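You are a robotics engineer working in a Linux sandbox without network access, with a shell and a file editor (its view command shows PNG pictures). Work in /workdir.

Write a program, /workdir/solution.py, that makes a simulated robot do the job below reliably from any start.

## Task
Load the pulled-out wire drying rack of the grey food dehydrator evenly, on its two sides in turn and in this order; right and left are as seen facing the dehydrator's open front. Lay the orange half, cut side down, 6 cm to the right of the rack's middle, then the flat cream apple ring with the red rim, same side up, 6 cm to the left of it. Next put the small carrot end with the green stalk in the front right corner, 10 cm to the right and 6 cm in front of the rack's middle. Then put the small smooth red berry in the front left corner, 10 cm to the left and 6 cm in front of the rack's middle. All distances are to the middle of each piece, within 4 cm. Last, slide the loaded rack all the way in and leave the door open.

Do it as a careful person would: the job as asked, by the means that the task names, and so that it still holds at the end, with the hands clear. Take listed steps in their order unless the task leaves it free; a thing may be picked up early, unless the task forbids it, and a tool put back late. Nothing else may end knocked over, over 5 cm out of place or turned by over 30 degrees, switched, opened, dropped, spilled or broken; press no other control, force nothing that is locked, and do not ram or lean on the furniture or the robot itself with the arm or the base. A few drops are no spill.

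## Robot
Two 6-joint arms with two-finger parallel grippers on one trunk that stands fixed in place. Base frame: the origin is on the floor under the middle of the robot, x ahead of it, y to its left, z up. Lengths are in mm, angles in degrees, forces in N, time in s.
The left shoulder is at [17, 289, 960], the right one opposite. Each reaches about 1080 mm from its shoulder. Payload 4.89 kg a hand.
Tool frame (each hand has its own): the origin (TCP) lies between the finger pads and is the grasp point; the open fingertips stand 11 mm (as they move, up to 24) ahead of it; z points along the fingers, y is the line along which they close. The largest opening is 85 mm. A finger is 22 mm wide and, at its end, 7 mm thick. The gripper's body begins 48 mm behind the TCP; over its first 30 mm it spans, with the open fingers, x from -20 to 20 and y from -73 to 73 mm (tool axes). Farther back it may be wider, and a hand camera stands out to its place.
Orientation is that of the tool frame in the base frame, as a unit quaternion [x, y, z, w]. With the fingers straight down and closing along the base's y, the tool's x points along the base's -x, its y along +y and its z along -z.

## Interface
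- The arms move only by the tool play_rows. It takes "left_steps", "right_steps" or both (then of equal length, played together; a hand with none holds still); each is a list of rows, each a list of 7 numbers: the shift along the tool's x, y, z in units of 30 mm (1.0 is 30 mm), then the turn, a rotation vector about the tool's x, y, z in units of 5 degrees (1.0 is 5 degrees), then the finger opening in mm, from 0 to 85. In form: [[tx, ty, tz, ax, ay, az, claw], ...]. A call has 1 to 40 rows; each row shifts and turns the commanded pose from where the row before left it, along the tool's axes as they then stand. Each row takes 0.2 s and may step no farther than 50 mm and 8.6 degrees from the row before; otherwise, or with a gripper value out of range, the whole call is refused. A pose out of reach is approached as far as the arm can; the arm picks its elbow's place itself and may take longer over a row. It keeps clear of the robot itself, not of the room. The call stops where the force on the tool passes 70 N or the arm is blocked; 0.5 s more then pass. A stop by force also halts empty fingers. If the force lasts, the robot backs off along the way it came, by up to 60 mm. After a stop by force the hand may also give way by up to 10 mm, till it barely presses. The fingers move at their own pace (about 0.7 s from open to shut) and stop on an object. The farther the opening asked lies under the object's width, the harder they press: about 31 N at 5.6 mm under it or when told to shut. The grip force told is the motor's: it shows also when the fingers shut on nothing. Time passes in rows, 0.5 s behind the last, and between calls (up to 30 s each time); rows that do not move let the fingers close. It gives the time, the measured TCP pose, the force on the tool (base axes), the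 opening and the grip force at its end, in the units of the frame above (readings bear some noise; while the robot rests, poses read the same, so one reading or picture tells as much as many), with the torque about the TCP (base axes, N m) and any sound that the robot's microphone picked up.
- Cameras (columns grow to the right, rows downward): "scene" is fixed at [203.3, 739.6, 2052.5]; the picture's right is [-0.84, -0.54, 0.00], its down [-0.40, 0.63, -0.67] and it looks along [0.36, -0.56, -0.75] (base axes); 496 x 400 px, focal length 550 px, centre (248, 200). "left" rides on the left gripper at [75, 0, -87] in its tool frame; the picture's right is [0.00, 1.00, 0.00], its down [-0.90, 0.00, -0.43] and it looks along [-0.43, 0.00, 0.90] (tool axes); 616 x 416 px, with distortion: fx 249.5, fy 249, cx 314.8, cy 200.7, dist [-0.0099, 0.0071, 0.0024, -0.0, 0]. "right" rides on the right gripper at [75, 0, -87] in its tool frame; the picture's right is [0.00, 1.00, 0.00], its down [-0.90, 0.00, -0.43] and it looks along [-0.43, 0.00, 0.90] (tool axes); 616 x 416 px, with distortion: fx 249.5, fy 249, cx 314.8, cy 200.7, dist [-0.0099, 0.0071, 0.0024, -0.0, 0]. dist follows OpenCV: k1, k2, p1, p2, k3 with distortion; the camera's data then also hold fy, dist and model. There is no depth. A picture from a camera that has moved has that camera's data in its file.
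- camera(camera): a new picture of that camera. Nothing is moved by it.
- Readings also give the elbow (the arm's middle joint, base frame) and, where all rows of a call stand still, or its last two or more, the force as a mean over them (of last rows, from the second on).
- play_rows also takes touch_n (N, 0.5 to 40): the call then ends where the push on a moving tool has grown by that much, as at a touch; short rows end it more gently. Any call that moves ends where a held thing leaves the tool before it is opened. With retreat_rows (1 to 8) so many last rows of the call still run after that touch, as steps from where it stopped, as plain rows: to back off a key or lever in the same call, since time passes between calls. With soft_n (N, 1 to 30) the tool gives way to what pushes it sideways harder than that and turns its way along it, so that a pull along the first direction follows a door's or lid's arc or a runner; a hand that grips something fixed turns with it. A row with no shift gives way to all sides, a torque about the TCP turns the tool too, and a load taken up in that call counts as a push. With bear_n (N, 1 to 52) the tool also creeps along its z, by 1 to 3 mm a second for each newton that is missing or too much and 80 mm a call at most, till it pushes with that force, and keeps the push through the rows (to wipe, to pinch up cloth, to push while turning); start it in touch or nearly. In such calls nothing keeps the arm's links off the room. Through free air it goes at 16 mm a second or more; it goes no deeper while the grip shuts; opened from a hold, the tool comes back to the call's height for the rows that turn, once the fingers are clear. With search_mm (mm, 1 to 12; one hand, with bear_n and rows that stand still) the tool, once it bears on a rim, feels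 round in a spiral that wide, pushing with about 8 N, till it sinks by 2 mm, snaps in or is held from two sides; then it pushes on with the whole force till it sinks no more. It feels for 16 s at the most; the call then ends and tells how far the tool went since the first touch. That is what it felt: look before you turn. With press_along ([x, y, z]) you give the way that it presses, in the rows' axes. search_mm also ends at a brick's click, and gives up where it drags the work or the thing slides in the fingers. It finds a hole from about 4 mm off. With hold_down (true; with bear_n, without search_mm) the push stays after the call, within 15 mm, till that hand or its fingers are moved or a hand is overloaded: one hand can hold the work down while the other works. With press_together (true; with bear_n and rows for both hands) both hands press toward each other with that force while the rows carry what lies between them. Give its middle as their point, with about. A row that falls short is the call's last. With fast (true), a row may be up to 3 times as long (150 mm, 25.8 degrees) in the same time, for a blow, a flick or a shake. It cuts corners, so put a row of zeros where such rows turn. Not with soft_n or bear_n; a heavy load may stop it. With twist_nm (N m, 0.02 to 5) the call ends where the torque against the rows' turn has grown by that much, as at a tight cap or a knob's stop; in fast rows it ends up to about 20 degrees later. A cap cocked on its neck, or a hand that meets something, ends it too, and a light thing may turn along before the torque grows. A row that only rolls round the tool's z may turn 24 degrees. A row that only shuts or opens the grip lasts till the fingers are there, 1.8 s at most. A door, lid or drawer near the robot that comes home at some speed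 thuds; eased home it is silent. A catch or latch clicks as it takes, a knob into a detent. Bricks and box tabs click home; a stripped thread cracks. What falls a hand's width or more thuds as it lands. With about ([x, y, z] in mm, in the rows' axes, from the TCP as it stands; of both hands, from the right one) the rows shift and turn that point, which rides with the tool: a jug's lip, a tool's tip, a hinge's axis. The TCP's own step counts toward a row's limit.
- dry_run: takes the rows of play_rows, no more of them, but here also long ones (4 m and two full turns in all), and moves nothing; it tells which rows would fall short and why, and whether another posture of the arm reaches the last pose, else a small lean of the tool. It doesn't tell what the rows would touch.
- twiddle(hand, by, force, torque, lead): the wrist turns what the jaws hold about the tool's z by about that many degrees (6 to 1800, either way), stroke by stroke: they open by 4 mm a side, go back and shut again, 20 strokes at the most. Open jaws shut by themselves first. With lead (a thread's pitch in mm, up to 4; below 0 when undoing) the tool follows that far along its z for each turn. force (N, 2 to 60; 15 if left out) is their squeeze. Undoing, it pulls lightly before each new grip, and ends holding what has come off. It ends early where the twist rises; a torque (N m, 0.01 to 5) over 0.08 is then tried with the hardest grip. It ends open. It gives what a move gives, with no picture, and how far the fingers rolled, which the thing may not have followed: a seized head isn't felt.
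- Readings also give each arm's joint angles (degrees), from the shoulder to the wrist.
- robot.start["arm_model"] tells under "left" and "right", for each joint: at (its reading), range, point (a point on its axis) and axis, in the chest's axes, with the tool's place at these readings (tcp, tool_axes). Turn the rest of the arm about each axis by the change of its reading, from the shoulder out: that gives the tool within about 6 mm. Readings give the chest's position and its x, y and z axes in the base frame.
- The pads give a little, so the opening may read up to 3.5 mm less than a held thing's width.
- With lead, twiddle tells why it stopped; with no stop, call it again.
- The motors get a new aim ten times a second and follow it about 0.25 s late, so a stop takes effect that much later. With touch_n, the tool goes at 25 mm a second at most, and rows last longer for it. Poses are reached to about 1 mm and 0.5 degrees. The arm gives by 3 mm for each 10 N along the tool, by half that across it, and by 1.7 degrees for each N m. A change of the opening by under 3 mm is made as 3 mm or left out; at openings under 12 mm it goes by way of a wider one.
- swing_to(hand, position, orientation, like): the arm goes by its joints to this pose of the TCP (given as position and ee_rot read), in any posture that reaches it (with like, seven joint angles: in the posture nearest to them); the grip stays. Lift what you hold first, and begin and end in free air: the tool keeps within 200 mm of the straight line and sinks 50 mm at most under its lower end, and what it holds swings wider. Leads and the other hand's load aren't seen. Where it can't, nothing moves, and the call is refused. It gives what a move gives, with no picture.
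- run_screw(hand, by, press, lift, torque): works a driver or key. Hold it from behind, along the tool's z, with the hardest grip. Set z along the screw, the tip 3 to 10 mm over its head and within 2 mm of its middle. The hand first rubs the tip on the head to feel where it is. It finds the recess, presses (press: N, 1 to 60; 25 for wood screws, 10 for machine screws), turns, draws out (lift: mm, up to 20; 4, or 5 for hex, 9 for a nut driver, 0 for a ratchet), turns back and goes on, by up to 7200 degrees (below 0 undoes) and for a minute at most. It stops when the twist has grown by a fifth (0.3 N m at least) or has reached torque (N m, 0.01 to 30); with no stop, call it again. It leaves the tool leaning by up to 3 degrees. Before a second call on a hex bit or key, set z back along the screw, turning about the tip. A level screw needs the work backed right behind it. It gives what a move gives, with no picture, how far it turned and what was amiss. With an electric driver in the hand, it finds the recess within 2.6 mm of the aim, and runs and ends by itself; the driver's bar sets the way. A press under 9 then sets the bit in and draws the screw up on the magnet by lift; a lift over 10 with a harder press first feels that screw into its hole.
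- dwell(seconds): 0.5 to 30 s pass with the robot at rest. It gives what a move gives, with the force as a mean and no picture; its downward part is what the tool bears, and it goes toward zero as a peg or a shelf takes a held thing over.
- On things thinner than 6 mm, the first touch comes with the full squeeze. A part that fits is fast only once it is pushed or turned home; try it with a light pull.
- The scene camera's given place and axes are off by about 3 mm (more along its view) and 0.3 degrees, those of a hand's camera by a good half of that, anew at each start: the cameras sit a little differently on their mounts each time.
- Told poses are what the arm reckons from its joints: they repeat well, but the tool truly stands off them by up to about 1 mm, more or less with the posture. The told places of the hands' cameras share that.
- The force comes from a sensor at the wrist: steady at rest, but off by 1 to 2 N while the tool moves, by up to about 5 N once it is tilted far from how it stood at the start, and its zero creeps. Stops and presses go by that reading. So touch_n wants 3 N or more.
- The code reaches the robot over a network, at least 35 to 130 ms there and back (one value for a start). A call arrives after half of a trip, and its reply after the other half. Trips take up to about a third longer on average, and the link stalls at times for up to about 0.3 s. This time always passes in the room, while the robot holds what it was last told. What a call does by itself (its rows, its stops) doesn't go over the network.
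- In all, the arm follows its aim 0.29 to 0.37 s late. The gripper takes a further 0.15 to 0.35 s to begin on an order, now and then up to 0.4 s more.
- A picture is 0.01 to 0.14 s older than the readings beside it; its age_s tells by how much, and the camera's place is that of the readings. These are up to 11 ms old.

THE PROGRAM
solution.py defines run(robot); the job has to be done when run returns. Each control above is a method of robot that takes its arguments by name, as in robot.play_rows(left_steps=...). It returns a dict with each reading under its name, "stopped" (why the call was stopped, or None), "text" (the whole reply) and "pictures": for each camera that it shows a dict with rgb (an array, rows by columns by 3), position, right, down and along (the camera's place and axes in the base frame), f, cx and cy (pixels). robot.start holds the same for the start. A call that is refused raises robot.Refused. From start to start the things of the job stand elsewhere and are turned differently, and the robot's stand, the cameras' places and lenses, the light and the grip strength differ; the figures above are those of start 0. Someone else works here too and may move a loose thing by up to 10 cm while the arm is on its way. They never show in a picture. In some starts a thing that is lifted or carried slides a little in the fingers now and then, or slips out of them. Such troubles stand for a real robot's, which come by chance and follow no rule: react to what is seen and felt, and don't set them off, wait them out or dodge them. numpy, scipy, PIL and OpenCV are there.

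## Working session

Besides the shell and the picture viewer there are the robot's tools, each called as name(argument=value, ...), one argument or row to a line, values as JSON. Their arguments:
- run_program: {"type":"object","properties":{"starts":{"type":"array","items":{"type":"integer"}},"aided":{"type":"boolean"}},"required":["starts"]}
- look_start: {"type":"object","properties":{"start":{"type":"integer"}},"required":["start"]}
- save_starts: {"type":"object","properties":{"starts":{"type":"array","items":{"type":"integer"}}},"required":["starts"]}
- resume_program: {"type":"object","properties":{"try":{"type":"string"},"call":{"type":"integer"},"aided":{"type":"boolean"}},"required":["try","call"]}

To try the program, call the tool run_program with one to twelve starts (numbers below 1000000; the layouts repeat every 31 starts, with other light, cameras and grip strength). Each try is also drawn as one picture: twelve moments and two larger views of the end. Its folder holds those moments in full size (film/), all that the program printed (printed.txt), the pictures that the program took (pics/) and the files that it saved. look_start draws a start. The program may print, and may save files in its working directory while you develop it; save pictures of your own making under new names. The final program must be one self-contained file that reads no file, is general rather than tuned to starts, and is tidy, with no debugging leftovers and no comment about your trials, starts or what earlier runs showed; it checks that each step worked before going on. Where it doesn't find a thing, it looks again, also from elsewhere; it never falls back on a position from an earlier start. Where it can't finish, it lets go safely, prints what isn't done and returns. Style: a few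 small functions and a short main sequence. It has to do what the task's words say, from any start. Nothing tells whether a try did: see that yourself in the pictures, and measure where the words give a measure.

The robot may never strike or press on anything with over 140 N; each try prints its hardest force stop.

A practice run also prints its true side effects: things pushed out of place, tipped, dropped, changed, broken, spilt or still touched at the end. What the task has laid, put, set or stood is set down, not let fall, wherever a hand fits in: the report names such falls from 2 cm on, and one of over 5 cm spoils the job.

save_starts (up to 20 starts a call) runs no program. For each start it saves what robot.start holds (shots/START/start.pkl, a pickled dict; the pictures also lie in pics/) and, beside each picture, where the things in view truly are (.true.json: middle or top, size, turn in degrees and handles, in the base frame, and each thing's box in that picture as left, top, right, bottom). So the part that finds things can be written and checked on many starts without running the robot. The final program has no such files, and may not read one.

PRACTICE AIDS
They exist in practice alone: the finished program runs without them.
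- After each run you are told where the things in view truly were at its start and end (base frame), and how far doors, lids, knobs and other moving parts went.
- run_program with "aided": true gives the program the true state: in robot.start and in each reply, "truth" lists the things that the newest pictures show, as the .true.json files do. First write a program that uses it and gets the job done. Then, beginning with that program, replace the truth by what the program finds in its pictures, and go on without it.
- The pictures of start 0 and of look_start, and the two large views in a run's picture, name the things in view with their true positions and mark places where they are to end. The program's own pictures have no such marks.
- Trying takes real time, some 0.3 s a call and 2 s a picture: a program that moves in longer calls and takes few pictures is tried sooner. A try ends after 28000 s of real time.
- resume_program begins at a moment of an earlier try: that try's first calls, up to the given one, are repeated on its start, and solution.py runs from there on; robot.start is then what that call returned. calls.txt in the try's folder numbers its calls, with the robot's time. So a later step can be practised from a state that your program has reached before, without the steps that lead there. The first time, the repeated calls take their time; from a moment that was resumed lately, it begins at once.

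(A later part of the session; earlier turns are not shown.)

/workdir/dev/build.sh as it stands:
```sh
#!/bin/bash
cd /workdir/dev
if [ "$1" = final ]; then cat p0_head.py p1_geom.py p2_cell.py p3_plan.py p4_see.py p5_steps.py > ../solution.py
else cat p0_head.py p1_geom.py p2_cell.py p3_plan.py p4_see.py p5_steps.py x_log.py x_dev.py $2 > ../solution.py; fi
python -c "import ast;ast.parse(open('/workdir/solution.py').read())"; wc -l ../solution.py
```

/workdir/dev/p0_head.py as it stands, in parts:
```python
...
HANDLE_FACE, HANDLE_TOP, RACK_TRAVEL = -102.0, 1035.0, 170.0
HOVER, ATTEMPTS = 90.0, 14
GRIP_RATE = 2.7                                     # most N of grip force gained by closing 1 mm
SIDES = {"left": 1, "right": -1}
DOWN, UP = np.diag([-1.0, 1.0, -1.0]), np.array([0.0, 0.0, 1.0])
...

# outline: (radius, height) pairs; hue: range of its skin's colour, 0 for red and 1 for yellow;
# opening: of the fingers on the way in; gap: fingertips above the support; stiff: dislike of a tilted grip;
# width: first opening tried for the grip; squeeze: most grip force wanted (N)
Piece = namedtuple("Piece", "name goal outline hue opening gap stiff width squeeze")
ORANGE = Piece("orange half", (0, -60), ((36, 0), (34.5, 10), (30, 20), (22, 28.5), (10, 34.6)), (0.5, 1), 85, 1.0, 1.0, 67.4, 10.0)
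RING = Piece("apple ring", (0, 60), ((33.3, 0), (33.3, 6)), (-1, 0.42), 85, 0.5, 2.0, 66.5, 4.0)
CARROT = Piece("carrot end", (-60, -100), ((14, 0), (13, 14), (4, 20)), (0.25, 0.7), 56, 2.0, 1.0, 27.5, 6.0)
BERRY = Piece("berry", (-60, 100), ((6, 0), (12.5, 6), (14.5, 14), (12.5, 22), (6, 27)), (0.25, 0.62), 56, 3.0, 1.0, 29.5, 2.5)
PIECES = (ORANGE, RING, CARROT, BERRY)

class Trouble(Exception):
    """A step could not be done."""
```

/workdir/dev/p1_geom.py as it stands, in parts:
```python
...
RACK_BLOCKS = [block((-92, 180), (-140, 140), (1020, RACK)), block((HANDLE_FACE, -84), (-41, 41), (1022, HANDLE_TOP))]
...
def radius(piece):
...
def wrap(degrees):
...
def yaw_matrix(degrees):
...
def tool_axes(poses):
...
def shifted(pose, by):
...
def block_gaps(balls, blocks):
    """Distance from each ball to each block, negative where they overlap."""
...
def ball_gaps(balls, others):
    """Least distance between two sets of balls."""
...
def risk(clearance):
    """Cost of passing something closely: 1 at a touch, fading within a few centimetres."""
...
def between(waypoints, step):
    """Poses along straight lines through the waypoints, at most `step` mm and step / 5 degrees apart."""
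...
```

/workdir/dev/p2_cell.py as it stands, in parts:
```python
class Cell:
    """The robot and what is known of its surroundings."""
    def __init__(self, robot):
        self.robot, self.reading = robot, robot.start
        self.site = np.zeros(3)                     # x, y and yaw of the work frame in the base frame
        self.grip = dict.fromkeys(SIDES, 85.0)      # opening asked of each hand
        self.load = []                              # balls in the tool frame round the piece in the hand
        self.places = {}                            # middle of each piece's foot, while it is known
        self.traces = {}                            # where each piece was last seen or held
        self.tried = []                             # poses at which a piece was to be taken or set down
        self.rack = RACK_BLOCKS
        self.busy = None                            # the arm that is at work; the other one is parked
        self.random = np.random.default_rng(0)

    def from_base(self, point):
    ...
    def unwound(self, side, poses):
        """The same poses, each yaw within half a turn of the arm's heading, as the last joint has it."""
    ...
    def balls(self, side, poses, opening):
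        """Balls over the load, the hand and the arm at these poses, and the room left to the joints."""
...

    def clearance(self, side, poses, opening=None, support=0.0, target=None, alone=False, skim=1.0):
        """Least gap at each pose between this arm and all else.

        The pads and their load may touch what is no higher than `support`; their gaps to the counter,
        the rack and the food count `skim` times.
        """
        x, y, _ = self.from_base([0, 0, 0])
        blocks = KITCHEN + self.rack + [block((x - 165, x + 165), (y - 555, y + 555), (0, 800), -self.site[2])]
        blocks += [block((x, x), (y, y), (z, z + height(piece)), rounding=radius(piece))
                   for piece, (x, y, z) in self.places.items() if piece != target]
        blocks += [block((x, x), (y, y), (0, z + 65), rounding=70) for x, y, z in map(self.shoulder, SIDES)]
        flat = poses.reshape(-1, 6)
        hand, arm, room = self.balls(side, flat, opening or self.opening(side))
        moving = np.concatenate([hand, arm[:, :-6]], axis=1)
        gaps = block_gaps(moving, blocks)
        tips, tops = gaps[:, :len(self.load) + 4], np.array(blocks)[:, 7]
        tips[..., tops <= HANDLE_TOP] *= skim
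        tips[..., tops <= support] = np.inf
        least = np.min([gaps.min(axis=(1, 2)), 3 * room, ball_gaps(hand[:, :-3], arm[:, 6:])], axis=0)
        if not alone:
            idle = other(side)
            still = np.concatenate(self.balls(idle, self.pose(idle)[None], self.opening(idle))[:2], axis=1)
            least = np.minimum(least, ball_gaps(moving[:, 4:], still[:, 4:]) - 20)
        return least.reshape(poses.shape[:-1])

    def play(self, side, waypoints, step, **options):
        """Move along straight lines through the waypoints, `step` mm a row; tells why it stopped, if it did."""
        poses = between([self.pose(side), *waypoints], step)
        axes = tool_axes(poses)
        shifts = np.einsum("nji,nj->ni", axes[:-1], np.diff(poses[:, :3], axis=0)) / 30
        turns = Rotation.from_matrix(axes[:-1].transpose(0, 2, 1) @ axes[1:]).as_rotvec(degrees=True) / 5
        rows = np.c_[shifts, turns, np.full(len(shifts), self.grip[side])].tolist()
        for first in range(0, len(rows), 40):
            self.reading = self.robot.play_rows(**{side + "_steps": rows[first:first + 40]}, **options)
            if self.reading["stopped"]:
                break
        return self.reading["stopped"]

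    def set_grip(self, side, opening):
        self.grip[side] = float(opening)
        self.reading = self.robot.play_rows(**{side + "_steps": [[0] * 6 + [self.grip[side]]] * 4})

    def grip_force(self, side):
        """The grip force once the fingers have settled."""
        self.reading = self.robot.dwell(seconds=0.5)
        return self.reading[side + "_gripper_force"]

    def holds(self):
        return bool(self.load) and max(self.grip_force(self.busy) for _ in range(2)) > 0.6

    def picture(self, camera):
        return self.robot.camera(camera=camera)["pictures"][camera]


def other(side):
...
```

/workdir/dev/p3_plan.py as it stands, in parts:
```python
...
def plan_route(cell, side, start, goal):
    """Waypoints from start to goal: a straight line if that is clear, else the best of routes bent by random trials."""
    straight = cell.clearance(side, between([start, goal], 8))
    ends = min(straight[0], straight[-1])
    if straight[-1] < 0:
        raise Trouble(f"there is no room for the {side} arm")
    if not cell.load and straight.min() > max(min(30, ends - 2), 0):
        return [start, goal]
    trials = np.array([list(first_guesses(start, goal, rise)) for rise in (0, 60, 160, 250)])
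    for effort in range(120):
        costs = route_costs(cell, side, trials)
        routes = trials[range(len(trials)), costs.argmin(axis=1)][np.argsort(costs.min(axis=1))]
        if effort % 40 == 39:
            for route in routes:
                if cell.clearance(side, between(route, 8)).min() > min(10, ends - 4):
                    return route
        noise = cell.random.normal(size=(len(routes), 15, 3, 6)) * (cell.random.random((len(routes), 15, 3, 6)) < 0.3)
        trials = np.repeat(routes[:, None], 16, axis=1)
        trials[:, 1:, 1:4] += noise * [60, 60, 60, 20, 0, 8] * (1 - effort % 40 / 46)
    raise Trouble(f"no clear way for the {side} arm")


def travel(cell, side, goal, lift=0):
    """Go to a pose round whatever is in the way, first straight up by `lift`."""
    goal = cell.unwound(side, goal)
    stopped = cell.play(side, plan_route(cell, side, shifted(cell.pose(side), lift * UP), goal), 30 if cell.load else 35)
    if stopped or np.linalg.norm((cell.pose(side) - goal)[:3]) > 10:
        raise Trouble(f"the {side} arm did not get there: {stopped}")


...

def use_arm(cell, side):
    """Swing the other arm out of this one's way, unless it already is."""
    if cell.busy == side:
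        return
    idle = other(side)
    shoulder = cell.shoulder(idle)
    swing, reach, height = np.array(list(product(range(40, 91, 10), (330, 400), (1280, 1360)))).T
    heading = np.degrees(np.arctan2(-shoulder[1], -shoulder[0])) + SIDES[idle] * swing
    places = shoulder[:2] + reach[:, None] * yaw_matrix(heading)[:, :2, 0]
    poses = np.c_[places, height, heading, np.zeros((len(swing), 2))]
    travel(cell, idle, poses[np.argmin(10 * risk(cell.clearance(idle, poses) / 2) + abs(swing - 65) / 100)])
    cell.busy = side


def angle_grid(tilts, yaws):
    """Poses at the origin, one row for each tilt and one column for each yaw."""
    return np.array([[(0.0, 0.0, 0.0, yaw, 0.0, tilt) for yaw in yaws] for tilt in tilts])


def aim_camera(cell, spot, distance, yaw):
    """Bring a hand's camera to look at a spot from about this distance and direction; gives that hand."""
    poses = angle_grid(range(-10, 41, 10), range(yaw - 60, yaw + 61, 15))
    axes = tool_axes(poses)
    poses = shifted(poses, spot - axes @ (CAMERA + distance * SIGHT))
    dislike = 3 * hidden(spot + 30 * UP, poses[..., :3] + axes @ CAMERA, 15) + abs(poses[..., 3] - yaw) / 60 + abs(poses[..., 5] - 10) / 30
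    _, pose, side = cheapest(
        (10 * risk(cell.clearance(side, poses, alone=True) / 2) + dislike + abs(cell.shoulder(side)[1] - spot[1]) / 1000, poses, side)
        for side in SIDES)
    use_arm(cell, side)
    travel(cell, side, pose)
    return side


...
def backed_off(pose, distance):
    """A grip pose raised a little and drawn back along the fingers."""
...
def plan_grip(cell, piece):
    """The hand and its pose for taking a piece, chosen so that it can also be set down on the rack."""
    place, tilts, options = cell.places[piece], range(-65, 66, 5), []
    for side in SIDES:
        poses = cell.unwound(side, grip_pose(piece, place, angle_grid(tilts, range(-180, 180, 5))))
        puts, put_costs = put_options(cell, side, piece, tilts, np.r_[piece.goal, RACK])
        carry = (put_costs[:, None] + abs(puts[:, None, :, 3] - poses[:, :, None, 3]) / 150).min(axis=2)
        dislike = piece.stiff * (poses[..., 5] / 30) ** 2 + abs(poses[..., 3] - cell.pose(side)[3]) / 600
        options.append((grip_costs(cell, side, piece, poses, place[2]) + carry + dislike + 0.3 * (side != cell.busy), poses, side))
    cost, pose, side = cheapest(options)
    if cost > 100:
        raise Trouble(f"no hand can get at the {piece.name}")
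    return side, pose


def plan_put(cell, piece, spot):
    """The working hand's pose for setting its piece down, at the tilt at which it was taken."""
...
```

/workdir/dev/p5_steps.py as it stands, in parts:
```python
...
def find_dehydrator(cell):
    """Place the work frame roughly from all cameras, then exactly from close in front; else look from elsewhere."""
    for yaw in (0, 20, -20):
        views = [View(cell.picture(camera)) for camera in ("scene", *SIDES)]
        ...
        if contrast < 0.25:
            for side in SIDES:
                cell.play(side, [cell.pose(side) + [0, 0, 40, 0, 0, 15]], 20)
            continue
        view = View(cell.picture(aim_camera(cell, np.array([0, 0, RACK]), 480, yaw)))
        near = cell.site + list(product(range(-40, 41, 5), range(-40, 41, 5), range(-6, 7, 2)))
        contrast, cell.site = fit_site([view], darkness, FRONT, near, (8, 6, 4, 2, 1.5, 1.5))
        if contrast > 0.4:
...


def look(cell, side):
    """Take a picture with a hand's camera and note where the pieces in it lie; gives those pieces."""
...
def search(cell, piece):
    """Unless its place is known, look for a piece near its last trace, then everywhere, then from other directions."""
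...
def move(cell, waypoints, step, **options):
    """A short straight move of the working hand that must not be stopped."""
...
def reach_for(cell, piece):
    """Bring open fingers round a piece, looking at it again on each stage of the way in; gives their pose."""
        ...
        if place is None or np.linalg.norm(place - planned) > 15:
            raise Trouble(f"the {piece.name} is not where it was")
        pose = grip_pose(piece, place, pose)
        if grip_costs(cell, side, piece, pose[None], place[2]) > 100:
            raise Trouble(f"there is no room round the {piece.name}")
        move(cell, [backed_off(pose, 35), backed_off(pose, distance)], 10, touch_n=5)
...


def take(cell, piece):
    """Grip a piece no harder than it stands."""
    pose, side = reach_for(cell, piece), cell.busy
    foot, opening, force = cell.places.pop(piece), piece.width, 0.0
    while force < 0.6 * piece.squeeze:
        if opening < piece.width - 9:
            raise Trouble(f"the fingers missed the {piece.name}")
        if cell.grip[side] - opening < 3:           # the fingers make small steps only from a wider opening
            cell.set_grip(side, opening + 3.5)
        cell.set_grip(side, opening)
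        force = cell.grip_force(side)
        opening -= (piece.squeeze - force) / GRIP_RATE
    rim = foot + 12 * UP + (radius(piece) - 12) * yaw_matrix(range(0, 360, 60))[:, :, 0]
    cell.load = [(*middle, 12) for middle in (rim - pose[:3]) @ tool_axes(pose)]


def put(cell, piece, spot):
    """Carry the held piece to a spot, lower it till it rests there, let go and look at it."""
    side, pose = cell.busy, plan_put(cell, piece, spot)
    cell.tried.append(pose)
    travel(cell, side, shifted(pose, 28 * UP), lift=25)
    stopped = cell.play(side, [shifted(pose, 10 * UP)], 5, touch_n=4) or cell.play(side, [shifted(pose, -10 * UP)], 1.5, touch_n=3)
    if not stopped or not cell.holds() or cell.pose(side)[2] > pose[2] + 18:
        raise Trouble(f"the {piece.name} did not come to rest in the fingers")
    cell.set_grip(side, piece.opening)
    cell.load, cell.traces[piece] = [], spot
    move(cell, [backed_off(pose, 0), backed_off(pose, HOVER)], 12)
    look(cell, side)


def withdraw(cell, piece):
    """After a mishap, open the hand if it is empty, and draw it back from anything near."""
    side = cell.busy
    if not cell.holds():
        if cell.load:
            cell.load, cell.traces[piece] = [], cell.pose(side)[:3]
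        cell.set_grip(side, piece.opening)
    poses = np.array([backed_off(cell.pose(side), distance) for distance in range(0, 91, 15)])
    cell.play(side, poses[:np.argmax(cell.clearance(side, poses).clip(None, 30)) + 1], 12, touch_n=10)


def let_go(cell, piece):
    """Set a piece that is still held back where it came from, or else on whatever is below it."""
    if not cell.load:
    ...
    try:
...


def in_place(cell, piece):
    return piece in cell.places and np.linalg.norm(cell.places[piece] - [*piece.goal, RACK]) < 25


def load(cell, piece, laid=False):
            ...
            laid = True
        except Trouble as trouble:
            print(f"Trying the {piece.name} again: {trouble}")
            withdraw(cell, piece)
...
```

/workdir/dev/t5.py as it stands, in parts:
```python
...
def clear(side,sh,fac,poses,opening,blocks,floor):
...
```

```bash
cd /workdir/dev; mkdir -p ../tmp/dev_bak3; cp p*.py x_*.py ../tmp/dev_bak3/; python - <<'EOF'
import re
def sub(f,a,b):
    s=open(f).read(); assert s.count(a)==1,(f,a,s.count(a)); open(f,'w').write(s.replace(a,b))
# ---- head
sub('p0_head.py','HOVER, ATTEMPTS = 90.0, 14\nGRIP_RATE = 2.7                                     # most N of grip force gained by closing 1 mm\n','HOVER, ATTEMPTS = 90.0, 12\n')
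s=open('p0_head.py').read()
i=s.index('# outline:'); j=s.index('PIECES =')
s=s[:i]+'''# outline: (radius, height) pairs; hue: range of its skin's colour, 0 for red and 1 for yellow;
# opening: of the fingers on the way in; gap: fingertips above the support; stiff: dislike of a tilted grip;
# closings: range of the openings tried for the grip; squeeze: grip force that is enough (N)
Piece = namedtuple("Piece", "name goal outline hue opening gap stiff closings squeeze")
ORANGE = Piece("orange half", (0, -60), ((36, 0), (34.5, 10), (30, 20), (22, 28.5), (10, 34.6)), (0.5, 1), 85, 1.0, 1.0, (67.4, 58, -3.1), 5.0)
RING = Piece("apple ring", (0, 60), ((33.3, 0), (33.3, 6)), (-1, 0.42), 85, 0.5, 2.0, (67, 58, -0.7), 1.5)
CARROT = Piece("carrot end", (-60, -100), ((14, 0), (13, 14), (4, 20)), (0.25, 0.7), 56, 2.0, 1.0, (28.7, 19, -3.1), 3.0)
BERRY = Piece("berry", (-60, 100), ((6, 0), (12.5, 6), (14.5, 14), (12.5, 22), (6, 27)), (0.25, 0.62), 56, 3.0, 1.0, (30, 23.5, -0.4), 0.8)
'''+s[j:]
open('p0_head.py','w').write(s)
# ---- cell
sub('p2_cell.py','''        self.rack = RACK_BLOCKS
        self.busy = None                            # the arm that is at work; the other one is parked
''','''        self.rack = RACK_BLOCKS
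        self.parks = {}                             # the pose at which each arm is out of the way
        self.busy = None                            # the arm that is at work; the other one is parked
''')
sub('p2_cell.py','target=None, alone=False, skim=1.0):\n        """Least gap at each pose between this arm and all else.','target=None, parked=False, skim=1.0):\n        """Least gap at each pose between this arm and all else, with the other arm where it is or once `parked`.')
sub('p2_cell.py','''        moving = np.concatenate([hand, arm[:, :-6]], axis=1)
        gaps = block_gaps(moving, blocks)
''','''        moving = np.concatenate([hand, arm], axis=1)
        gaps = block_gaps(moving[:, :-6], blocks)
''')
sub('p2_cell.py','''        if not alone:
            idle = other(side)
            still = np.concatenate(self.balls(idle, self.pose(idle)[None], self.opening(idle))[:2], axis=1)
            least = np.minimum(least, ball_gaps(moving[:, 4:], still[:, 4:]) - 20)
''','''        beside = self.parks.get(other(side)) if parked else self.pose(other(side))
        if beside is not None:
            still = np.concatenate(self.balls(other(side), beside[None], 85)[:2], axis=1)
            least = np.minimum(least, ball_gaps(moving[:, 4:], still[:, 4:]) - 35)
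''')
s=open('p2_cell.py').read()
i=s.index('    def play('); j=s.index('    def set_grip')
s=s[:i]+'''    def rows(self, side, poses):
        """The rows that lead from each pose to the next, as a call's argument."""
        axes = tool_axes(poses)
        shifts = np.einsum("nji,nj->ni", axes[:-1], np.diff(poses[:, :3], axis=0)) / 30
        turns = Rotation.from_matrix(axes[:-1].transpose(0, 2, 1) @ axes[1:]).as_rotvec(degrees=True) / 5
        return {side + "_steps": np.c_[shifts, turns, np.full(len(shifts), self.grip[side])].tolist()}

    def can_follow(self, side, waypoints):
        poses = between([self.pose(side), *waypoints], 80)
        return f"{side} hand would fall short" not in self.robot.dry_run(**self.rows(side, poses[:41]))

    def play(self, side, waypoints, step, **options):
        """Move along straight lines through the waypoints, `step` mm a row; tells why it stopped, if it did."""
        poses = between([self.pose(side), *waypoints], step)
        for first in range(0, len(poses) - 1, 40):
            part = poses[first:first + 41]
            self.reading = self.robot.play_rows(**self.rows(side, part), **options)
            if self.reading["stopped"]:
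                return self.reading["stopped"]
            miss = self.pose(side) - part[-1]
            if np.linalg.norm(miss[:3]) > 15 or abs(wrap(miss[3:])).max() > 5:
                raise Trouble(f"the {side} arm fell short")
        return None

'''+s[j:]
i=s.index('    def grip_force('); j=s.index('    def picture')
s=s[:i]+'''    def grip_force(self, side):
        """The grip force once the fingers have settled."""
        forces = []
        for _ in range(3):
            self.reading = self.robot.dwell(seconds=0.5)
            forces.append(self.reading[side + "_gripper_force"])
        return np.median(forces)

'''+s[j:]
open('p2_cell.py','w').write(s)
# ---- plan
sub('p3_plan.py','if not cell.load and straight.min() > max(min(30, ends - 2), 0):','if not cell.load and straight.min() > max(min(30, ends - 2), 0) and cell.can_follow(side, [start, goal]):')
sub('p3_plan.py','if cell.clearance(side, between(route, 8)).min() > min(10, ends - 4):','if cell.clearance(side, between(route, 8)).min() > min(10, ends - 4) and cell.can_follow(side, route):')
sub('p3_plan.py','''    goal = cell.unwound(side, goal)
    stopped = cell.play(side, plan_route(cell, side, shifted(cell.pose(side), lift * UP), goal), 30 if cell.load else 35)
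    if stopped or np.linalg.norm((cell.pose(side) - goal)[:3]) > 10:
        raise Trouble(f"the {side} arm did not get there: {stopped}")
''','''    route = plan_route(cell, side, shifted(cell.pose(side), lift * UP), cell.unwound(side, goal))
    stopped = cell.play(side, route, 30 if cell.load else 35)
    if stopped:
        raise Trouble(stopped)
''')
s=open('p3_plan.py').read()
i=s.index('def use_arm('); j=s.index('def angle_grid')
s=s[:i]+'''def plan_parks(cell):
    """For each arm a pose, swung outward, at which it leaves the dehydrator to the other."""
    cell.parks = {}
    swing, reach, level = np.array(list(product(range(40, 91, 10), (330, 400), (1280, 1360)))).T
    for side, sign in SIDES.items():
        shoulder = cell.shoulder(side)
        heading = np.degrees(np.arctan2(-shoulder[1], -shoulder[0])) + sign * swing
        poses = np.c_[shoulder[:2] + reach[:, None] * yaw_matrix(heading)[:, :2, 0], level, heading, np.zeros((len(swing), 2))]
        cell.parks[side] = poses[np.argmin(10 * risk(cell.clearance(side, poses, 85, parked=True) / 2) + abs(swing - 65) / 100)]


def use_arm(cell, side):
    """Park the other arm, unless it already is."""
    if cell.busy != side:
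        travel(cell, other(side), cell.parks[other(side)])
        cell.busy = side


'''+s[j:]
s=s.replace('alone=True','parked=True')
open('p3_plan.py','w').write(s)
# ---- steps
s=open('p5_steps.py').read().replace('alone=True','parked=True'); open('p5_steps.py','w').write(s)
sub('p5_steps.py','''            continue
        view =''','''            continue
        plan_parks(cell)
        view =''')
s=open('p5_steps.py').read()
i=s.index('def take('); j=s.index('def in_place')
s=s[:i]+'''def take(cell, piece):
    """Grip a piece just hard enough, since soft food dents."""
    pose, side = reach_for(cell, piece), cell.busy
    foot = cell.places.pop(piece)
    for opening in np.arange(*piece.closings):
        if cell.grip[side] - opening < 3:           # the fingers make small steps only from a wider opening
            cell.set_grip(side, opening + 3.5)
        cell.set_grip(side, opening)
        if cell.grip_force(side) >= piece.squeeze:
            rim = foot + 12 * UP + (radius(piece) - 12) * yaw_matrix(range(0, 360, 60))[:, :, 0]
            cell.load = [(*middle, 12) for middle in (rim - pose[:3]) @ tool_axes(pose)]
            return
    raise Trouble("the fingers missed it")


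def put(cell, piece, spot):
    """Carry the held piece to a spot, lower it till it rests there, let go and look at it."""
    side, pose = cell.busy, plan_put(cell, piece, spot)
    cell.tried.append(pose)
    travel(cell, side, shifted(pose, 28 * UP), lift=25)
    stopped = cell.play(side, [shifted(pose, 10 * UP)], 5, touch_n=4) or cell.play(side, [shifted(pose, -10 * UP)], 1.5, touch_n=3)
    if not stopped or "left the tool" in stopped or cell.pose(side)[2] > pose[2] + 18:
        raise Trouble("it did not come to rest in the fingers")
    cell.set_grip(side, piece.opening)
    cell.load, cell.traces[piece] = [], spot
    move(cell, [backed_off(pose, 0), backed_off(pose, HOVER)], 12)
    look(cell, side)


def withdraw(cell, piece):
    """After a mishap, open the hand if it is empty, and draw it back from anything near."""
    side = cell.busy
    if cell.load and cell.grip_force(side) < 0.3:
        cell.load, cell.tried, cell.traces[piece] = [], [], cell.pose(side)[:3]
    if not cell.load:
        cell.set_grip(side, piece.opening)
    poses = np.array([backed_off(cell.pose(side), distance) for distance in range(0, 91, 15)])
    with suppress(Trouble):
        cell.play(side, poses[:np.argmax(cell.clearance(side, poses).clip(None, 30)) + 1], 12, touch_n=10)


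def let_go(cell, piece):
    """Set a piece that is still held back where it came from, or else on whatever is below it."""
    with suppress(Trouble):
        put(cell, piece, cell.traces[piece])
    if cell.load:
        cell.play(cell.busy, [shifted(cell.pose(cell.busy), -350 * UP)], 3, touch_n=4)
        cell.load = []
        withdraw(cell, piece)


'''+s[j:]
open('p5_steps.py','w').write(s)
sub('p5_steps.py','''        except Trouble as trouble:
            print(f"Trying''','''        except (Trouble, cell.robot.Refused) as trouble:
            print(f"Trying''')
sub('p5_steps.py','''    let_go(cell, piece)
    raise''','''    if cell.load:
        let_go(cell, piece)
    raise''')
sub('p5_steps.py','raise Trouble(f"the {piece.name} is not where it was")','raise Trouble("it is not where it was")')
sub('p5_steps.py','raise Trouble(f"there is no room round the {piece.name}")','raise Trouble("there is no room round it")')
sub('p3_plan.py','raise Trouble(f"no hand can get at the {piece.name}")','raise Trouble("no hand can get at it")')
EOF
cat >> x_log.py <<'EOF'
_can=Cell.can_follow
def can_follow(self,side,waypoints):
    ok=_can(self,side,waypoints)
    if not ok: print('Dry',self.robot.dry_run(**self.rows(side,between([self.pose(side),*waypoints],80)[:41]))['text'][-130:],waypoints[-1])
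    return ok
Cell.can_follow=can_follow
EOF
./build.sh dev; sed -n '/^def load/,/^def check_rack/p' p5_steps.py
```

```text
839 ../solution.py
def load(cell, piece, laid=False):
    """Lay a piece in its place on the rack, starting over whenever a step goes wrong or the piece falls."""
    for _ in range(ATTEMPTS):
        if not cell.load:
            search(cell, piece)
        if laid and in_place(cell, piece):
            return
        try:
            if not cell.load:
                take(cell, piece)
            put(cell, piece, np.r_[piece.goal, RACK])
            laid = True
        except (Trouble, cell.robot.Refused) as trouble:
            print(f"Trying the {piece.name} again: {trouble}")
            withdraw(cell, piece)
            laid = False
    if cell.load:
        let_go(cell, piece)
    raise Trouble(f"the {piece.name} is not in its place")


def check_rack(cell):
```

run_program(
  starts=[0,21,9,1],
  aided=true,
)

```text
start 0: the program ran to its end; ended at 779 s after 466 calls; force stops 0; side effects: none; picture: runs/043_start0/film.png
truly, at the start (base frame, mm): orange half middle [886.0, -250.0, 932.0], turned -90.0 degrees; dehydrator middle rack top [750.0, 10.0, 1026.0], turned -90.0 degrees; apple ring middle [742.0, 317.0, 917.0], turned -166.0 degrees; carrot end middle [768.0, -296.0, 924.0], turned -19.0 degrees; frozen strawberry middle [658.0, 323.0, 927.0], turned 92.0 degrees; dehydrator middle tray middle [768.0, 10.0, 1024.0], slid to 170.0 (shut 0.0, open 170.0); dehydrator door middle [652.0, 233.0, 1041.0], turned to 115.0 degrees (shut 0.0, open 115.0); dehydrator dial middle [792.0, -100.0, 1196.0], turned to 0.0 degrees (shut 0.0, open 180.0)
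truly, at the end (base frame, mm): orange half middle [907.0, -49.0, 1044.0], turned -89.0 degrees; apple ring middle [935.0, 66.0, 1029.0], turned -179.0 degrees; carrot end middle [859.0, -90.0, 1036.0], turned -20.0 degrees; frozen strawberry middle [869.0, 109.0, 1038.0], turned 41.0 degrees; dehydrator middle tray middle [938.0, 10.0, 1024.0], slid to 0.0 (shut 0.0, open 170.0); dehydrator door middle [652.0, 233.0, 1041.0], turned to 115.0 degrees (shut 0.0, open 115.0); dehydrator dial middle [792.0, -100.0, 1196.0], turned to 0.0 degrees (shut 0.0, open 180.0); dehydrator top tray middle [938.0, 10.0, 1094.0], slid to 0.0 (shut 0.0, open 170.0); dehydrator bottom tray middle [938.0, 10.0, 954.0], slid to 0.0 (shut 0.0, open 170.0); pot cabinet drawer middle [814.0, -70.0, 785.0], slid to 0.0 (shut 0.0, open 384.0); food dehydrator middle [956.0, 10.0, 1071.0], turned -90.0 degrees
truly, parts that move: dehydrator middle tray slides from 0 (shut) to 170 (open) mm: 170 at the start, -0 to 170 on the way, 0 at the end; dehydrator door turns from 0 (shut) to 115 (open) degrees: 115 at the start, 115 to 115 on the way, 115 at the end; dehydrator dial turns from 0 (shut) to 180 (open) degrees: 0 at the start, 0 to 0 on the way, 0 at the end; egg cooker lid turns from 0 (shut) to 100 (open) degrees: -0 at the start, -0 to -0 on the way, -0 at the end; egg cooker button slides from 0 (shut) to 3 (open) mm: -0 at the start, -0 to -0 on the way, -0 at the end; dehydrator top tray slides from 0 (shut) to 170 (open) mm: 0 at the start, 0 to 0 on the way, 0 at the end; dehydrator bottom tray slides from 0 (shut) to 170 (open) mm: 0 at the start, 0 to 0 on the way, 0 at the end; pot cabinet drawer slides from 0 (shut) to 384 (open) mm: 0 at the start, 0 to 0 on the way, 0 at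 the end
Site 0.52 [748.5   7.2   0.1]
Site 0.65 [748.9  11.4   0.2]
Trying the apple ring again: stopped in row 3 (right hand): the held thing left the tool; the commanded pose is now the measured one

start 21: the program ran to its end; ended at 411 s after 253 calls; force stops 0; side effects: apple ring tipped; apple ring on the floor; apple ring was dropped, not set down; apple ring was let fall 91 cm into its place; picture: runs/043_start21/film.png
truly, at the start (base frame, mm): orange half middle [200.0, -722.0, 932.0], turned 138.0 degrees; dehydrator middle rack top [502.0, -559.0, 1026.0], turned -135.0 degrees; apple ring middle [715.0, -234.0, 917.0], turned 36.0 degrees; carrot end middle [282.0, -757.0, 924.0], turned -154.0 degrees; frozen strawberry middle [827.0, -225.0, 927.0], turned 105.0 degrees; dehydrator middle tray middle [515.0, -571.0, 1024.0], slid to 170.0 (shut 0.0, open 170.0); dehydrator dial middle [454.0, -666.0, 1196.0], turned to 0.0 degrees (shut 0.0, open 180.0); upper pantry left door middle [115.0, -1043.0, 1597.0], turned to 0.0 degrees (shut 0.0, open 92.0); dehydrator door middle [591.0, -332.0, 1041.0], turned to 115.0 degrees (shut 0.0, open 115.0)
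truly, at the end (base frame, mm): orange half middle [472.0, -615.0, 1044.0], turned 104.0 degrees; dehydrator middle rack top [515.0, -571.0, 1026.0], turned -135.0 degrees; apple ring middle [390.0, -319.0, 3.0], turned -21.0 degrees; carrot end middle [282.0, -757.0, 924.0], turned -154.0 degrees; frozen strawberry middle [827.0, -225.0, 927.0], turned 105.0 degrees; dehydrator middle tray middle [527.0, -584.0, 1024.0], slid to 152.2 (shut 0.0, open 170.0); upper pantry left door middle [115.0, -1043.0, 1597.0], turned to 0.0 degrees (shut 0.0, open 92.0); dehydrator dial middle [454.0, -666.0, 1196.0], turned to 0.0 degrees (shut 0.0, open 180.0)
truly, parts that move: dehydrator middle tray slides from 0 (shut) to 170 (open) mm: 170 at the start, 152.2 to 170 on the way, 152.2 at the end; dehydrator dial turns from 0 (shut) to 180 (open) degrees: 0 at the start, 0 to 0 on the way, 0 at the end; upper pantry left door turns from 0 (shut) to 92 (open) degrees: 0 at the start, 0 to 0 on the way, 0 at the end; dehydrator door turns from 0 (shut) to 115 (open) degrees: 115 at the start, 115 to 115 on the way, 115 at the end; dehydrator top tray slides from 0 (shut) to 170 (open) mm: 0 at the start, 0 to 0 on the way, 0 at the end; egg cooker button slides from 0 (shut) to 3 (open) mm: -0 at the start, -0 to -0 on the way, -0 at the end; egg cooker lid turns from 0 (shut) to 100 (open) degrees: -0 at the start, -0 to -0 on the way, -0 at the end; pot cabinet drawer slides from 0 (shut) to 384 (open) mm: 0 at the start, 0 to 0 on the way, 0 at the end
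Site 0.46 [ 496.1 -564.6  -44.6]
Site 0.65 [ 500.5 -558.   -44.8]
Trying the apple ring again: it is not where it was
Trying the apple ring again: it is not where it was
Trying the apple ring again: it is not where it was
Trying the apple ring again: it is not where it was
Trying the apple ring again: stopped in row 26 (left hand): the held thing left the tool; the commanded pose is now the measured one
Trying the apple ring again: stopped in row 10 (right hand): the held thing left the tool; the commanded pose is now the measured one
Stopped: the apple ring was not found. Not done: lay the apple ring, lay the carrot end, lay the berry, check the loaded rack, slide the rack in.

start 9: the program ran to its end; ended at 305 s after 165 calls; force stops 0; side effects: none; picture: runs/043_start9/film.png
truly, at the start (base frame, mm): orange half middle [815.0, -152.0, 932.0], turned -172.0 degrees; dehydrator middle rack top [850.0, 10.0, 1026.0], turned -90.0 degrees; apple ring middle [828.0, 381.0, 917.0], turned -176.0 degrees; carrot end middle [856.0, -294.0, 924.0], turned 63.0 degrees; frozen strawberry middle [745.0, 333.0, 927.0], turned 24.0 degrees; dehydrator middle tray middle [868.0, 10.0, 1024.0], slid to 170.0 (shut 0.0, open 170.0); dehydrator dial middle [892.0, -100.0, 1196.0], turned to 0.0 degrees (shut 0.0, open 180.0)
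truly, at the end (base frame, mm): orange half middle [1023.0, -49.0, 1044.0], turned 128.0 degrees; dehydrator middle rack top [1020.0, 10.0, 1026.0], turned -90.0 degrees; apple ring middle [1009.0, 70.0, 1029.0], turned 174.0 degrees; carrot end middle [964.0, -89.0, 1036.0], turned 58.0 degrees; frozen strawberry middle [963.0, 110.0, 1039.0], turned 92.0 degrees; dehydrator middle tray middle [1038.0, 10.0, 1024.0], slid to 0.0 (shut 0.0, open 170.0); dehydrator door middle [752.0, 233.0, 1041.0], turned to 115.0 degrees (shut 0.0, open 115.0); dehydrator dial middle [892.0, -100.0, 1196.0], turned to 0.0 degrees (shut 0.0, open 180.0); dehydrator top tray middle [1038.0, 10.0, 1094.0], slid to 0.0 (shut 0.0, open 170.0); dehydrator bottom tray middle [1038.0, 10.0, 954.0], slid to 0.0 (shut 0.0, open 170.0); pot cabinet drawer middle [914.0, -70.0, 785.0], slid to 0.0 (shut 0.0, open 384.0); food dehydrator middle [1056.0, 10.0, 1071.0], turned -90.0 degrees
truly, parts that move: dehydrator middle tray slides from 0 (shut) to 170 (open) mm: 170 at the start, -0 to 170 on the way, 0 at the end; dehydrator dial turns from 0 (shut) to 180 (open) degrees: 0 at the start, 0 to 0 on the way, 0 at the end; dehydrator door turns from 0 (shut) to 115 (open) degrees: 115 at the start, 115 to 115 on the way, 115 at the end; egg cooker lid turns from 0 (shut) to 100 (open) degrees: -0 at the start, -0 to -0 on the way, -0 at the end; egg cooker button slides from 0 (shut) to 3 (open) mm: -0 at the start, -0 to -0 on the way, -0 at the end; pot cabinet drawer slides from 0 (shut) to 384 (open) mm: 0 at the start, 0 to 0 on the way, 0 at the end; dehydrator bottom tray slides from 0 (shut) to 170 (open) mm: 0 at the start, 0 to 0 on the way, 0 at the end; dehydrator top tray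 slides from 0 (shut) to 170 (open) mm: 0 at the start, 0 to 0 on the way, 0 at the end
Site 0.46 [850.4   7.9   0.7]
Site 0.59 [851.3   9.7   0.2]

start 1: the program ran to its end; ended at 1246 s after 824 calls; force stops 0; side effects: none; picture: runs/043_start1/film.png
truly, at the start (base frame, mm): orange half middle [893.0, -300.0, 932.0], turned -90.0 degrees; dehydrator middle rack top [750.0, -40.0, 1026.0], turned -90.0 degrees; apple ring middle [656.0, 321.0, 917.0], turned 93.0 degrees; carrot end middle [734.0, -397.0, 924.0], turned 119.0 degrees; frozen strawberry middle [797.0, 542.0, 927.0], turned 86.0 degrees; dehydrator middle tray middle [768.0, -40.0, 1024.0], slid to 170.0 (shut 0.0, open 170.0); dehydrator dial middle [792.0, -150.0, 1196.0], turned to 0.0 degrees (shut 0.0, open 180.0); dehydrator door middle [652.0, 183.0, 1041.0], turned to 115.0 degrees (shut 0.0, open 115.0)
truly, at the end (base frame, mm): orange half middle [757.0, -100.0, 1044.0], turned -124.0 degrees; dehydrator middle rack top [753.0, -40.0, 1026.0], turned -90.0 degrees; apple ring middle [847.0, 23.0, 1029.0], turned -165.0 degrees; carrot end middle [694.0, -139.0, 1036.0], turned 144.0 degrees; frozen strawberry middle [697.0, 62.0, 1039.0], turned 76.0 degrees; dehydrator middle tray middle [771.0, -40.0, 1024.0], slid to 167.0 (shut 0.0, open 170.0); dehydrator dial middle [792.0, -150.0, 1196.0], turned to 0.0 degrees (shut 0.0, open 180.0); dehydrator door middle [652.0, 183.0, 1041.0], turned to 115.0 degrees (shut 0.0, open 115.0)
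truly, parts that move: dehydrator middle tray slides from 0 (shut) to 170 (open) mm: 170 at the start, 167 to 170 on the way, 167 at the end; dehydrator dial turns from 0 (shut) to 180 (open) degrees: 0 at the start, 0 to 0 on the way, 0 at the end; dehydrator door turns from 0 (shut) to 115 (open) degrees: 115 at the start, 115 to 115 on the way, 115 at the end; dehydrator top tray slides from 0 (shut) to 170 (open) mm: 0 at the start, 0 to 0 on the way, 0 at the end; egg cooker lid turns from 0 (shut) to 100 (open) degrees: -0 at the start, -0 to -0 on the way, -0 at the end; egg cooker button slides from 0 (shut) to 3 (open) mm: -0 at the start, -0 to -0 on the way, -0 at the end; dehydrator bottom tray slides from 0 (shut) to 170 (open) mm: 0 at the start, 0 to 0 on the way, 0 at the end; pot cabinet drawer slides from 0 (shut) to 384 (open) mm: 0 at the start, 0 to 0 on the way, 0 at the end
Site 0.46 [757.2 -39.2   1.7]
Site 0.58 [752.9 -39.7  -0.7]
Trying the apple ring again: stopped in row 9 (left hand): the held thing left the tool; the commanded pose is now the measured one
Trying the apple ring again: stopped in row 3 (right hand): the held thing left the tool; the commanded pose is now the measured one
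Trying the apple ring again: the fingers missed it
Trying the apple ring again: the fingers missed it
Trying the apple ring again: the fingers missed it
Trying the apple ring again: no hand can get at it
Trying the apple ring again: no hand can get at it
Trying the apple ring again: no hand can get at it
Stopped: the apple ring is not in its place. Not done: check the loaded rack, slide the rack in.
```

```bash
cd /workdir/dev; cat > lg.py <<'EOF'
import sys,re
f=f'/workdir/runs/{sys.argv[1]}/log.txt'; t0=float(sys.argv[2]) if len(sys.argv)>2 else 0; t1=float(sys.argv[3]) if len(sys.argv)>3 else 1e9
t=0; acc=[]
def flush():
    if acc: print('        close',' '.join(acc)); acc.clear()
for l in open(f):
    l=l.rstrip(); m=re.match(r' *([\d.]+) cpu',l)
    if m: t=float(m[1])
    if not t0<=t<=t1 or 'picture' in l: continue
    g=re.search(r'grip ([\d.]+) ([\d.]+) ([\d.]+) ?(.*)',l)
    if ' grip ' in l[:22]: acc.append(f'{float(g[1]):.1f}>{g[2]}/{g[3]}'); continue
    if 'set_' in l:
        if 'left the' in l: acc.append('!')
        continue
    flush()
    if m:
        p=re.search(r'play (\S+) ([lr]) \[(.*?)\] F \[(.*?)\]',l)
        print(f"{t:6.1f} {p[1][:11]:11} {p[2]}",*[int(round(float(v))) for v in p[3].split()],'F',p[4].replace(',',''),'g',g[2],g[3],re.sub(r'stopped in row (\d+) \(\w+ hand\):',r'#\1',g[4])[:40])
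    else: print(re.sub(r' +',' ',l).replace(' 914. ','').replace(' 1026. ',' R')[:170])
flush()
EOF
python lg.py 043_start21 80 350
```

```text
  86.2 reach_fo/tr l -158 410 992 -20 0 60 F 0.2 0.4 0.2 g 85.1 0.1 
 seen apple ring[-73.9 379.9]
  89.6 reach_fo/mo l -110 393 964 -20 0 60 F 0.3 -0.1 -0.1 g 85.1 0.1 
 seen
Trying the apple ring again: it is not where it was
  95.5 load/withdr l -170 416 1016 -20 0 60 F 0.8 0.0 -0.7 g 85.1 0.1 
  98.4 aim_came/tr l -178 431 1225 0 0 20 F -0.6 0.2 -0.6 g 85.1 0.2 
 seen apple ring[-77.9 381.] berry[ -6.6 465.8]
 104.6 reach_fo/tr l -152 424 992 -30 0 60 F 0.9 0.2 0.4 g 85.1 0.0 
 seen apple ring[-76.6 381.2] berry[ -6.8 466.5]
 108.0 reach_fo/mo l -110 400 964 -30 0 60 F 0.9 0.3 -0.2 g 85.1 0.0 
 seen
Trying the apple ring again: it is not where it was
 110.9 load/withdr l -110 401 978 -30 0 60 F 1.1 0.0 -0.2 g 85.1 0.1 
 113.9 aim_came/tr l -178 430 1226 0 0 20 F -0.3 0.0 0.0 g 85.1 0.0 
 seen berry[ -6.7 465.2] apple ring[-77.8 380.4]
 119.8 reach_fo/tr l -160 410 991 -20 0 60 F 0.4 -0.3 -0.1 g 85.1 0.0 
 seen apple ring[-74.2 380.]
 123.3 reach_fo/mo l -109 394 964 -20 0 60 F 0.5 0.1 0.4 g 85.1 0.0 
 seen
Trying the apple ring again: it is not where it was
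 126.2 load/withdr l -109 394 978 -20 0 60 F 0.5 0.2 -0.2 g 85.1 0.1 
 132.8 aim_came/tr l -176 430 1227 0 0 20 F 0.0 -0.3 -0.4 g 85.1 0.0 
 seen apple ring[-78.1 380.8] berry[ -6.7 465.2]
 139.0 reach_fo/tr l -152 424 991 -30 0 60 F 0.9 0.0 0.4 g 85.1 0.1 
 seen apple ring[-74. 379.9] berry[ -9.6 465.9]
 142.5 reach_fo/mo l -108 398 964 -30 0 60 F 0.4 0.0 0.0 g 85.1 0.0 
 seen
Trying the apple ring again: it is not where it was
 145.4 load/withdr l -108 398 978 -30 0 60 F 0.6 0.2 -0.7 g 85.1 0.0 
 148.6 aim_came/tr l -177 431 1225 0 0 20 F 0.8 -0.1 0.1 g 85.1 0.2 
 seen apple ring[-77.6 380.9] berry[ -6.5 465.5]
 162.4 reach_fo/tr l -148 422 1000 150 0 -55 F 0.9 0.2 0.3 g 85.1 0.0 
 seen apple ring[-74.6 376.4] berry[ -2.1 461.8]
 165.9 reach_fo/mo l -105 394 968 150 0 -55 F 0.7 0.4 -0.4 g 85.1 0.0 
 seen apple ring[-75.1 377.2] berry[ -2. 462.4]
 168.4 reach_fo/mo l -81 381 947 150 0 -55 F 0.2 0.1 0.5 g 85.1 0.0 
 170.2 reach_fo/mo l -81 381 934 150 0 -55 F 0.2 0.2 0.2 g 85.1 0.0 
 172.5 take/reach_ l -81 381 929 150 0 -55 F 1.1 -0.1 1.0 g 85.1 0.3 #9 TOUCH
 173.5 reach_fo/mo l -81 381 933 150 0 -55 F 0.6 0.6 -0.4 g 85.1 0.0 
        close 67.0>67.1/0.1 66.3>66.4/0.0 65.6>66.4/0.1 64.9>65.2/0.1 64.2>64.4/0.8 63.5>64.1/1.5 62.8>63.5/2.2
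 234.1 put/travel  l -38 72 1064 -176 0 -56 F 0.3 0.7 -0.3 g 62.8 0.1 #26 the held thing left the tool; the co
Trying the apple ring again: stopped in row 26 (left hand): the held thing left the tool; the commanded pose is now the measured one
        close 62.8>62.8/0.0
 241.7 load/withdr l -63 70 1094 -176 0 -57 F 0.5 -0.1 -0.4 g 85.1 0.1 
 256.9 use_arm/tra l -688 644 1282 39 0 0 F -0.5 0.2 -0.1 g 85.1 0.1 
 260.9 aim_came/tr r -180 0 1369 0 0 10 F 0.2 -0.7 0.5 g 85.1 0.0 
 seen carrot end[ -16.1 -295.7] apple ring[-108.8 83.] orange half[ 16.8 -60.7 R]
 267.2 reach_fo/tr r -169 94 1018 -10 0 40 F 1.3 -0.7 0.7 g 85.1 0.0 
 seen apple ring[-108.2 84.7] carrot end[ -15.8 -293.2]
 270.5 reach_fo/mo r -134 90 976 -10 0 40 F 1.3 -0.8 1.2 g 85.1 0.1 
 seen apple ring[-107.7 84.7]
 273.0 reach_fo/mo r -112 85 948 -10 0 40 F 0.9 -0.5 1.6 g 85.1 0.0 
 274.7 reach_fo/mo r -112 85 935 -10 0 40 F 1.3 -1.5 1.6 g 85.1 0.0 
 277.3 take/reach_ r -112 85 930 -10 0 40 F 2.6 -0.5 2.2 g 85.1 0.2 #10 TOUCH
 278.5 reach_fo/mo r -112 86 935 -10 0 40 F 1.7 -1.0 0.3 g 85.1 0.2 
        close 67.0>67.7/0.3 66.3>67.1/1.2 65.6>66.8/1.8
 302.1 put/travel  r -99 82 1072 -6 0 52 F 1.3 -1.1 0.8 g 66.1 0.0 #10 the held thing left the tool; the co
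Trying the apple ring again: stopped in row 10 (right hand): the held thing left the tool; the commanded pose is now the measured one
        close 65.6>66.1/0.1
 308.6 load/withdr r -99 82 1086 -6 0 52 F 2.0 -1.4 -0.1 g 85.1 0.0 
 311.4 aim_came/tr r -182 0 1370 0 0 10 F 1.6 -0.8 0.0 g 85.1 0.0 
 seen carrot end[ -16.6 -295.9] orange half[ 16.5 -60.9 R]
 314.0 aim_came/tr r -190 189 1257 0 0 10 F 0.9 -0.2 -0.5 g 85.1 0.0 
 seen orange half[ 17.2 -59.1 R] berry[ -7. 463.6] carrot end[ -17.9 -291.7]
 319.2 use_arm/tra r -123 -479 1280 -43 0 0 F 0.3 0.6 -0.2 g 85.1 0.0 
 323.5 aim_came/tr l -178 430 1227 0 0 20 F 0.0 0.0 0.0 g 85.1 0.2 
 seen berry[ -6.7 465.4]
 327.9 use_arm/tra l -687 646 1278 38 0 0 F -0.2 0.1 -0.5 g 85.1 0.0 
 330.7 aim_came/tr r -99 -270 1257 0 0 10 F 0.7 -0.5 0.6 g 85.1 0.0 
 seen orange half[ 15.6 -63.5 R] carrot end[ -17.1 -296.3]
 332.7 aim_came/tr r -8 -269 1185 0 0 30 F 1.1 -0.1 1.4 g 85.1 0.1 
 seen orange half[ 16.7 -64.3 R] carrot end[ -13.5 -296.6]
 336.1 use_arm/tra r -123 -480 1279 -44 0 0 F 1.9 0.2 0.4 g 85.1 0.0 
 340.1 aim_came/tr l -258 800 1185 0 0 30 F -0.4 0.4 -0.1 g 85.1 0.1 
 seen berry[ -4.2 467.5]
 344.0 use_arm/tra l -689 644 1280 38 0 0 F -0.5 -0.5 0.0 g 85.1 0.0 
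 347.8 aim_came/tr r -143 -96 1370 40 0 10 F 0.2 -0.5 -0.1 g 85.1 0.1 
 seen carrot end[ -15.4 -296.1] orange half[ 17.7 -61.2 R]
```

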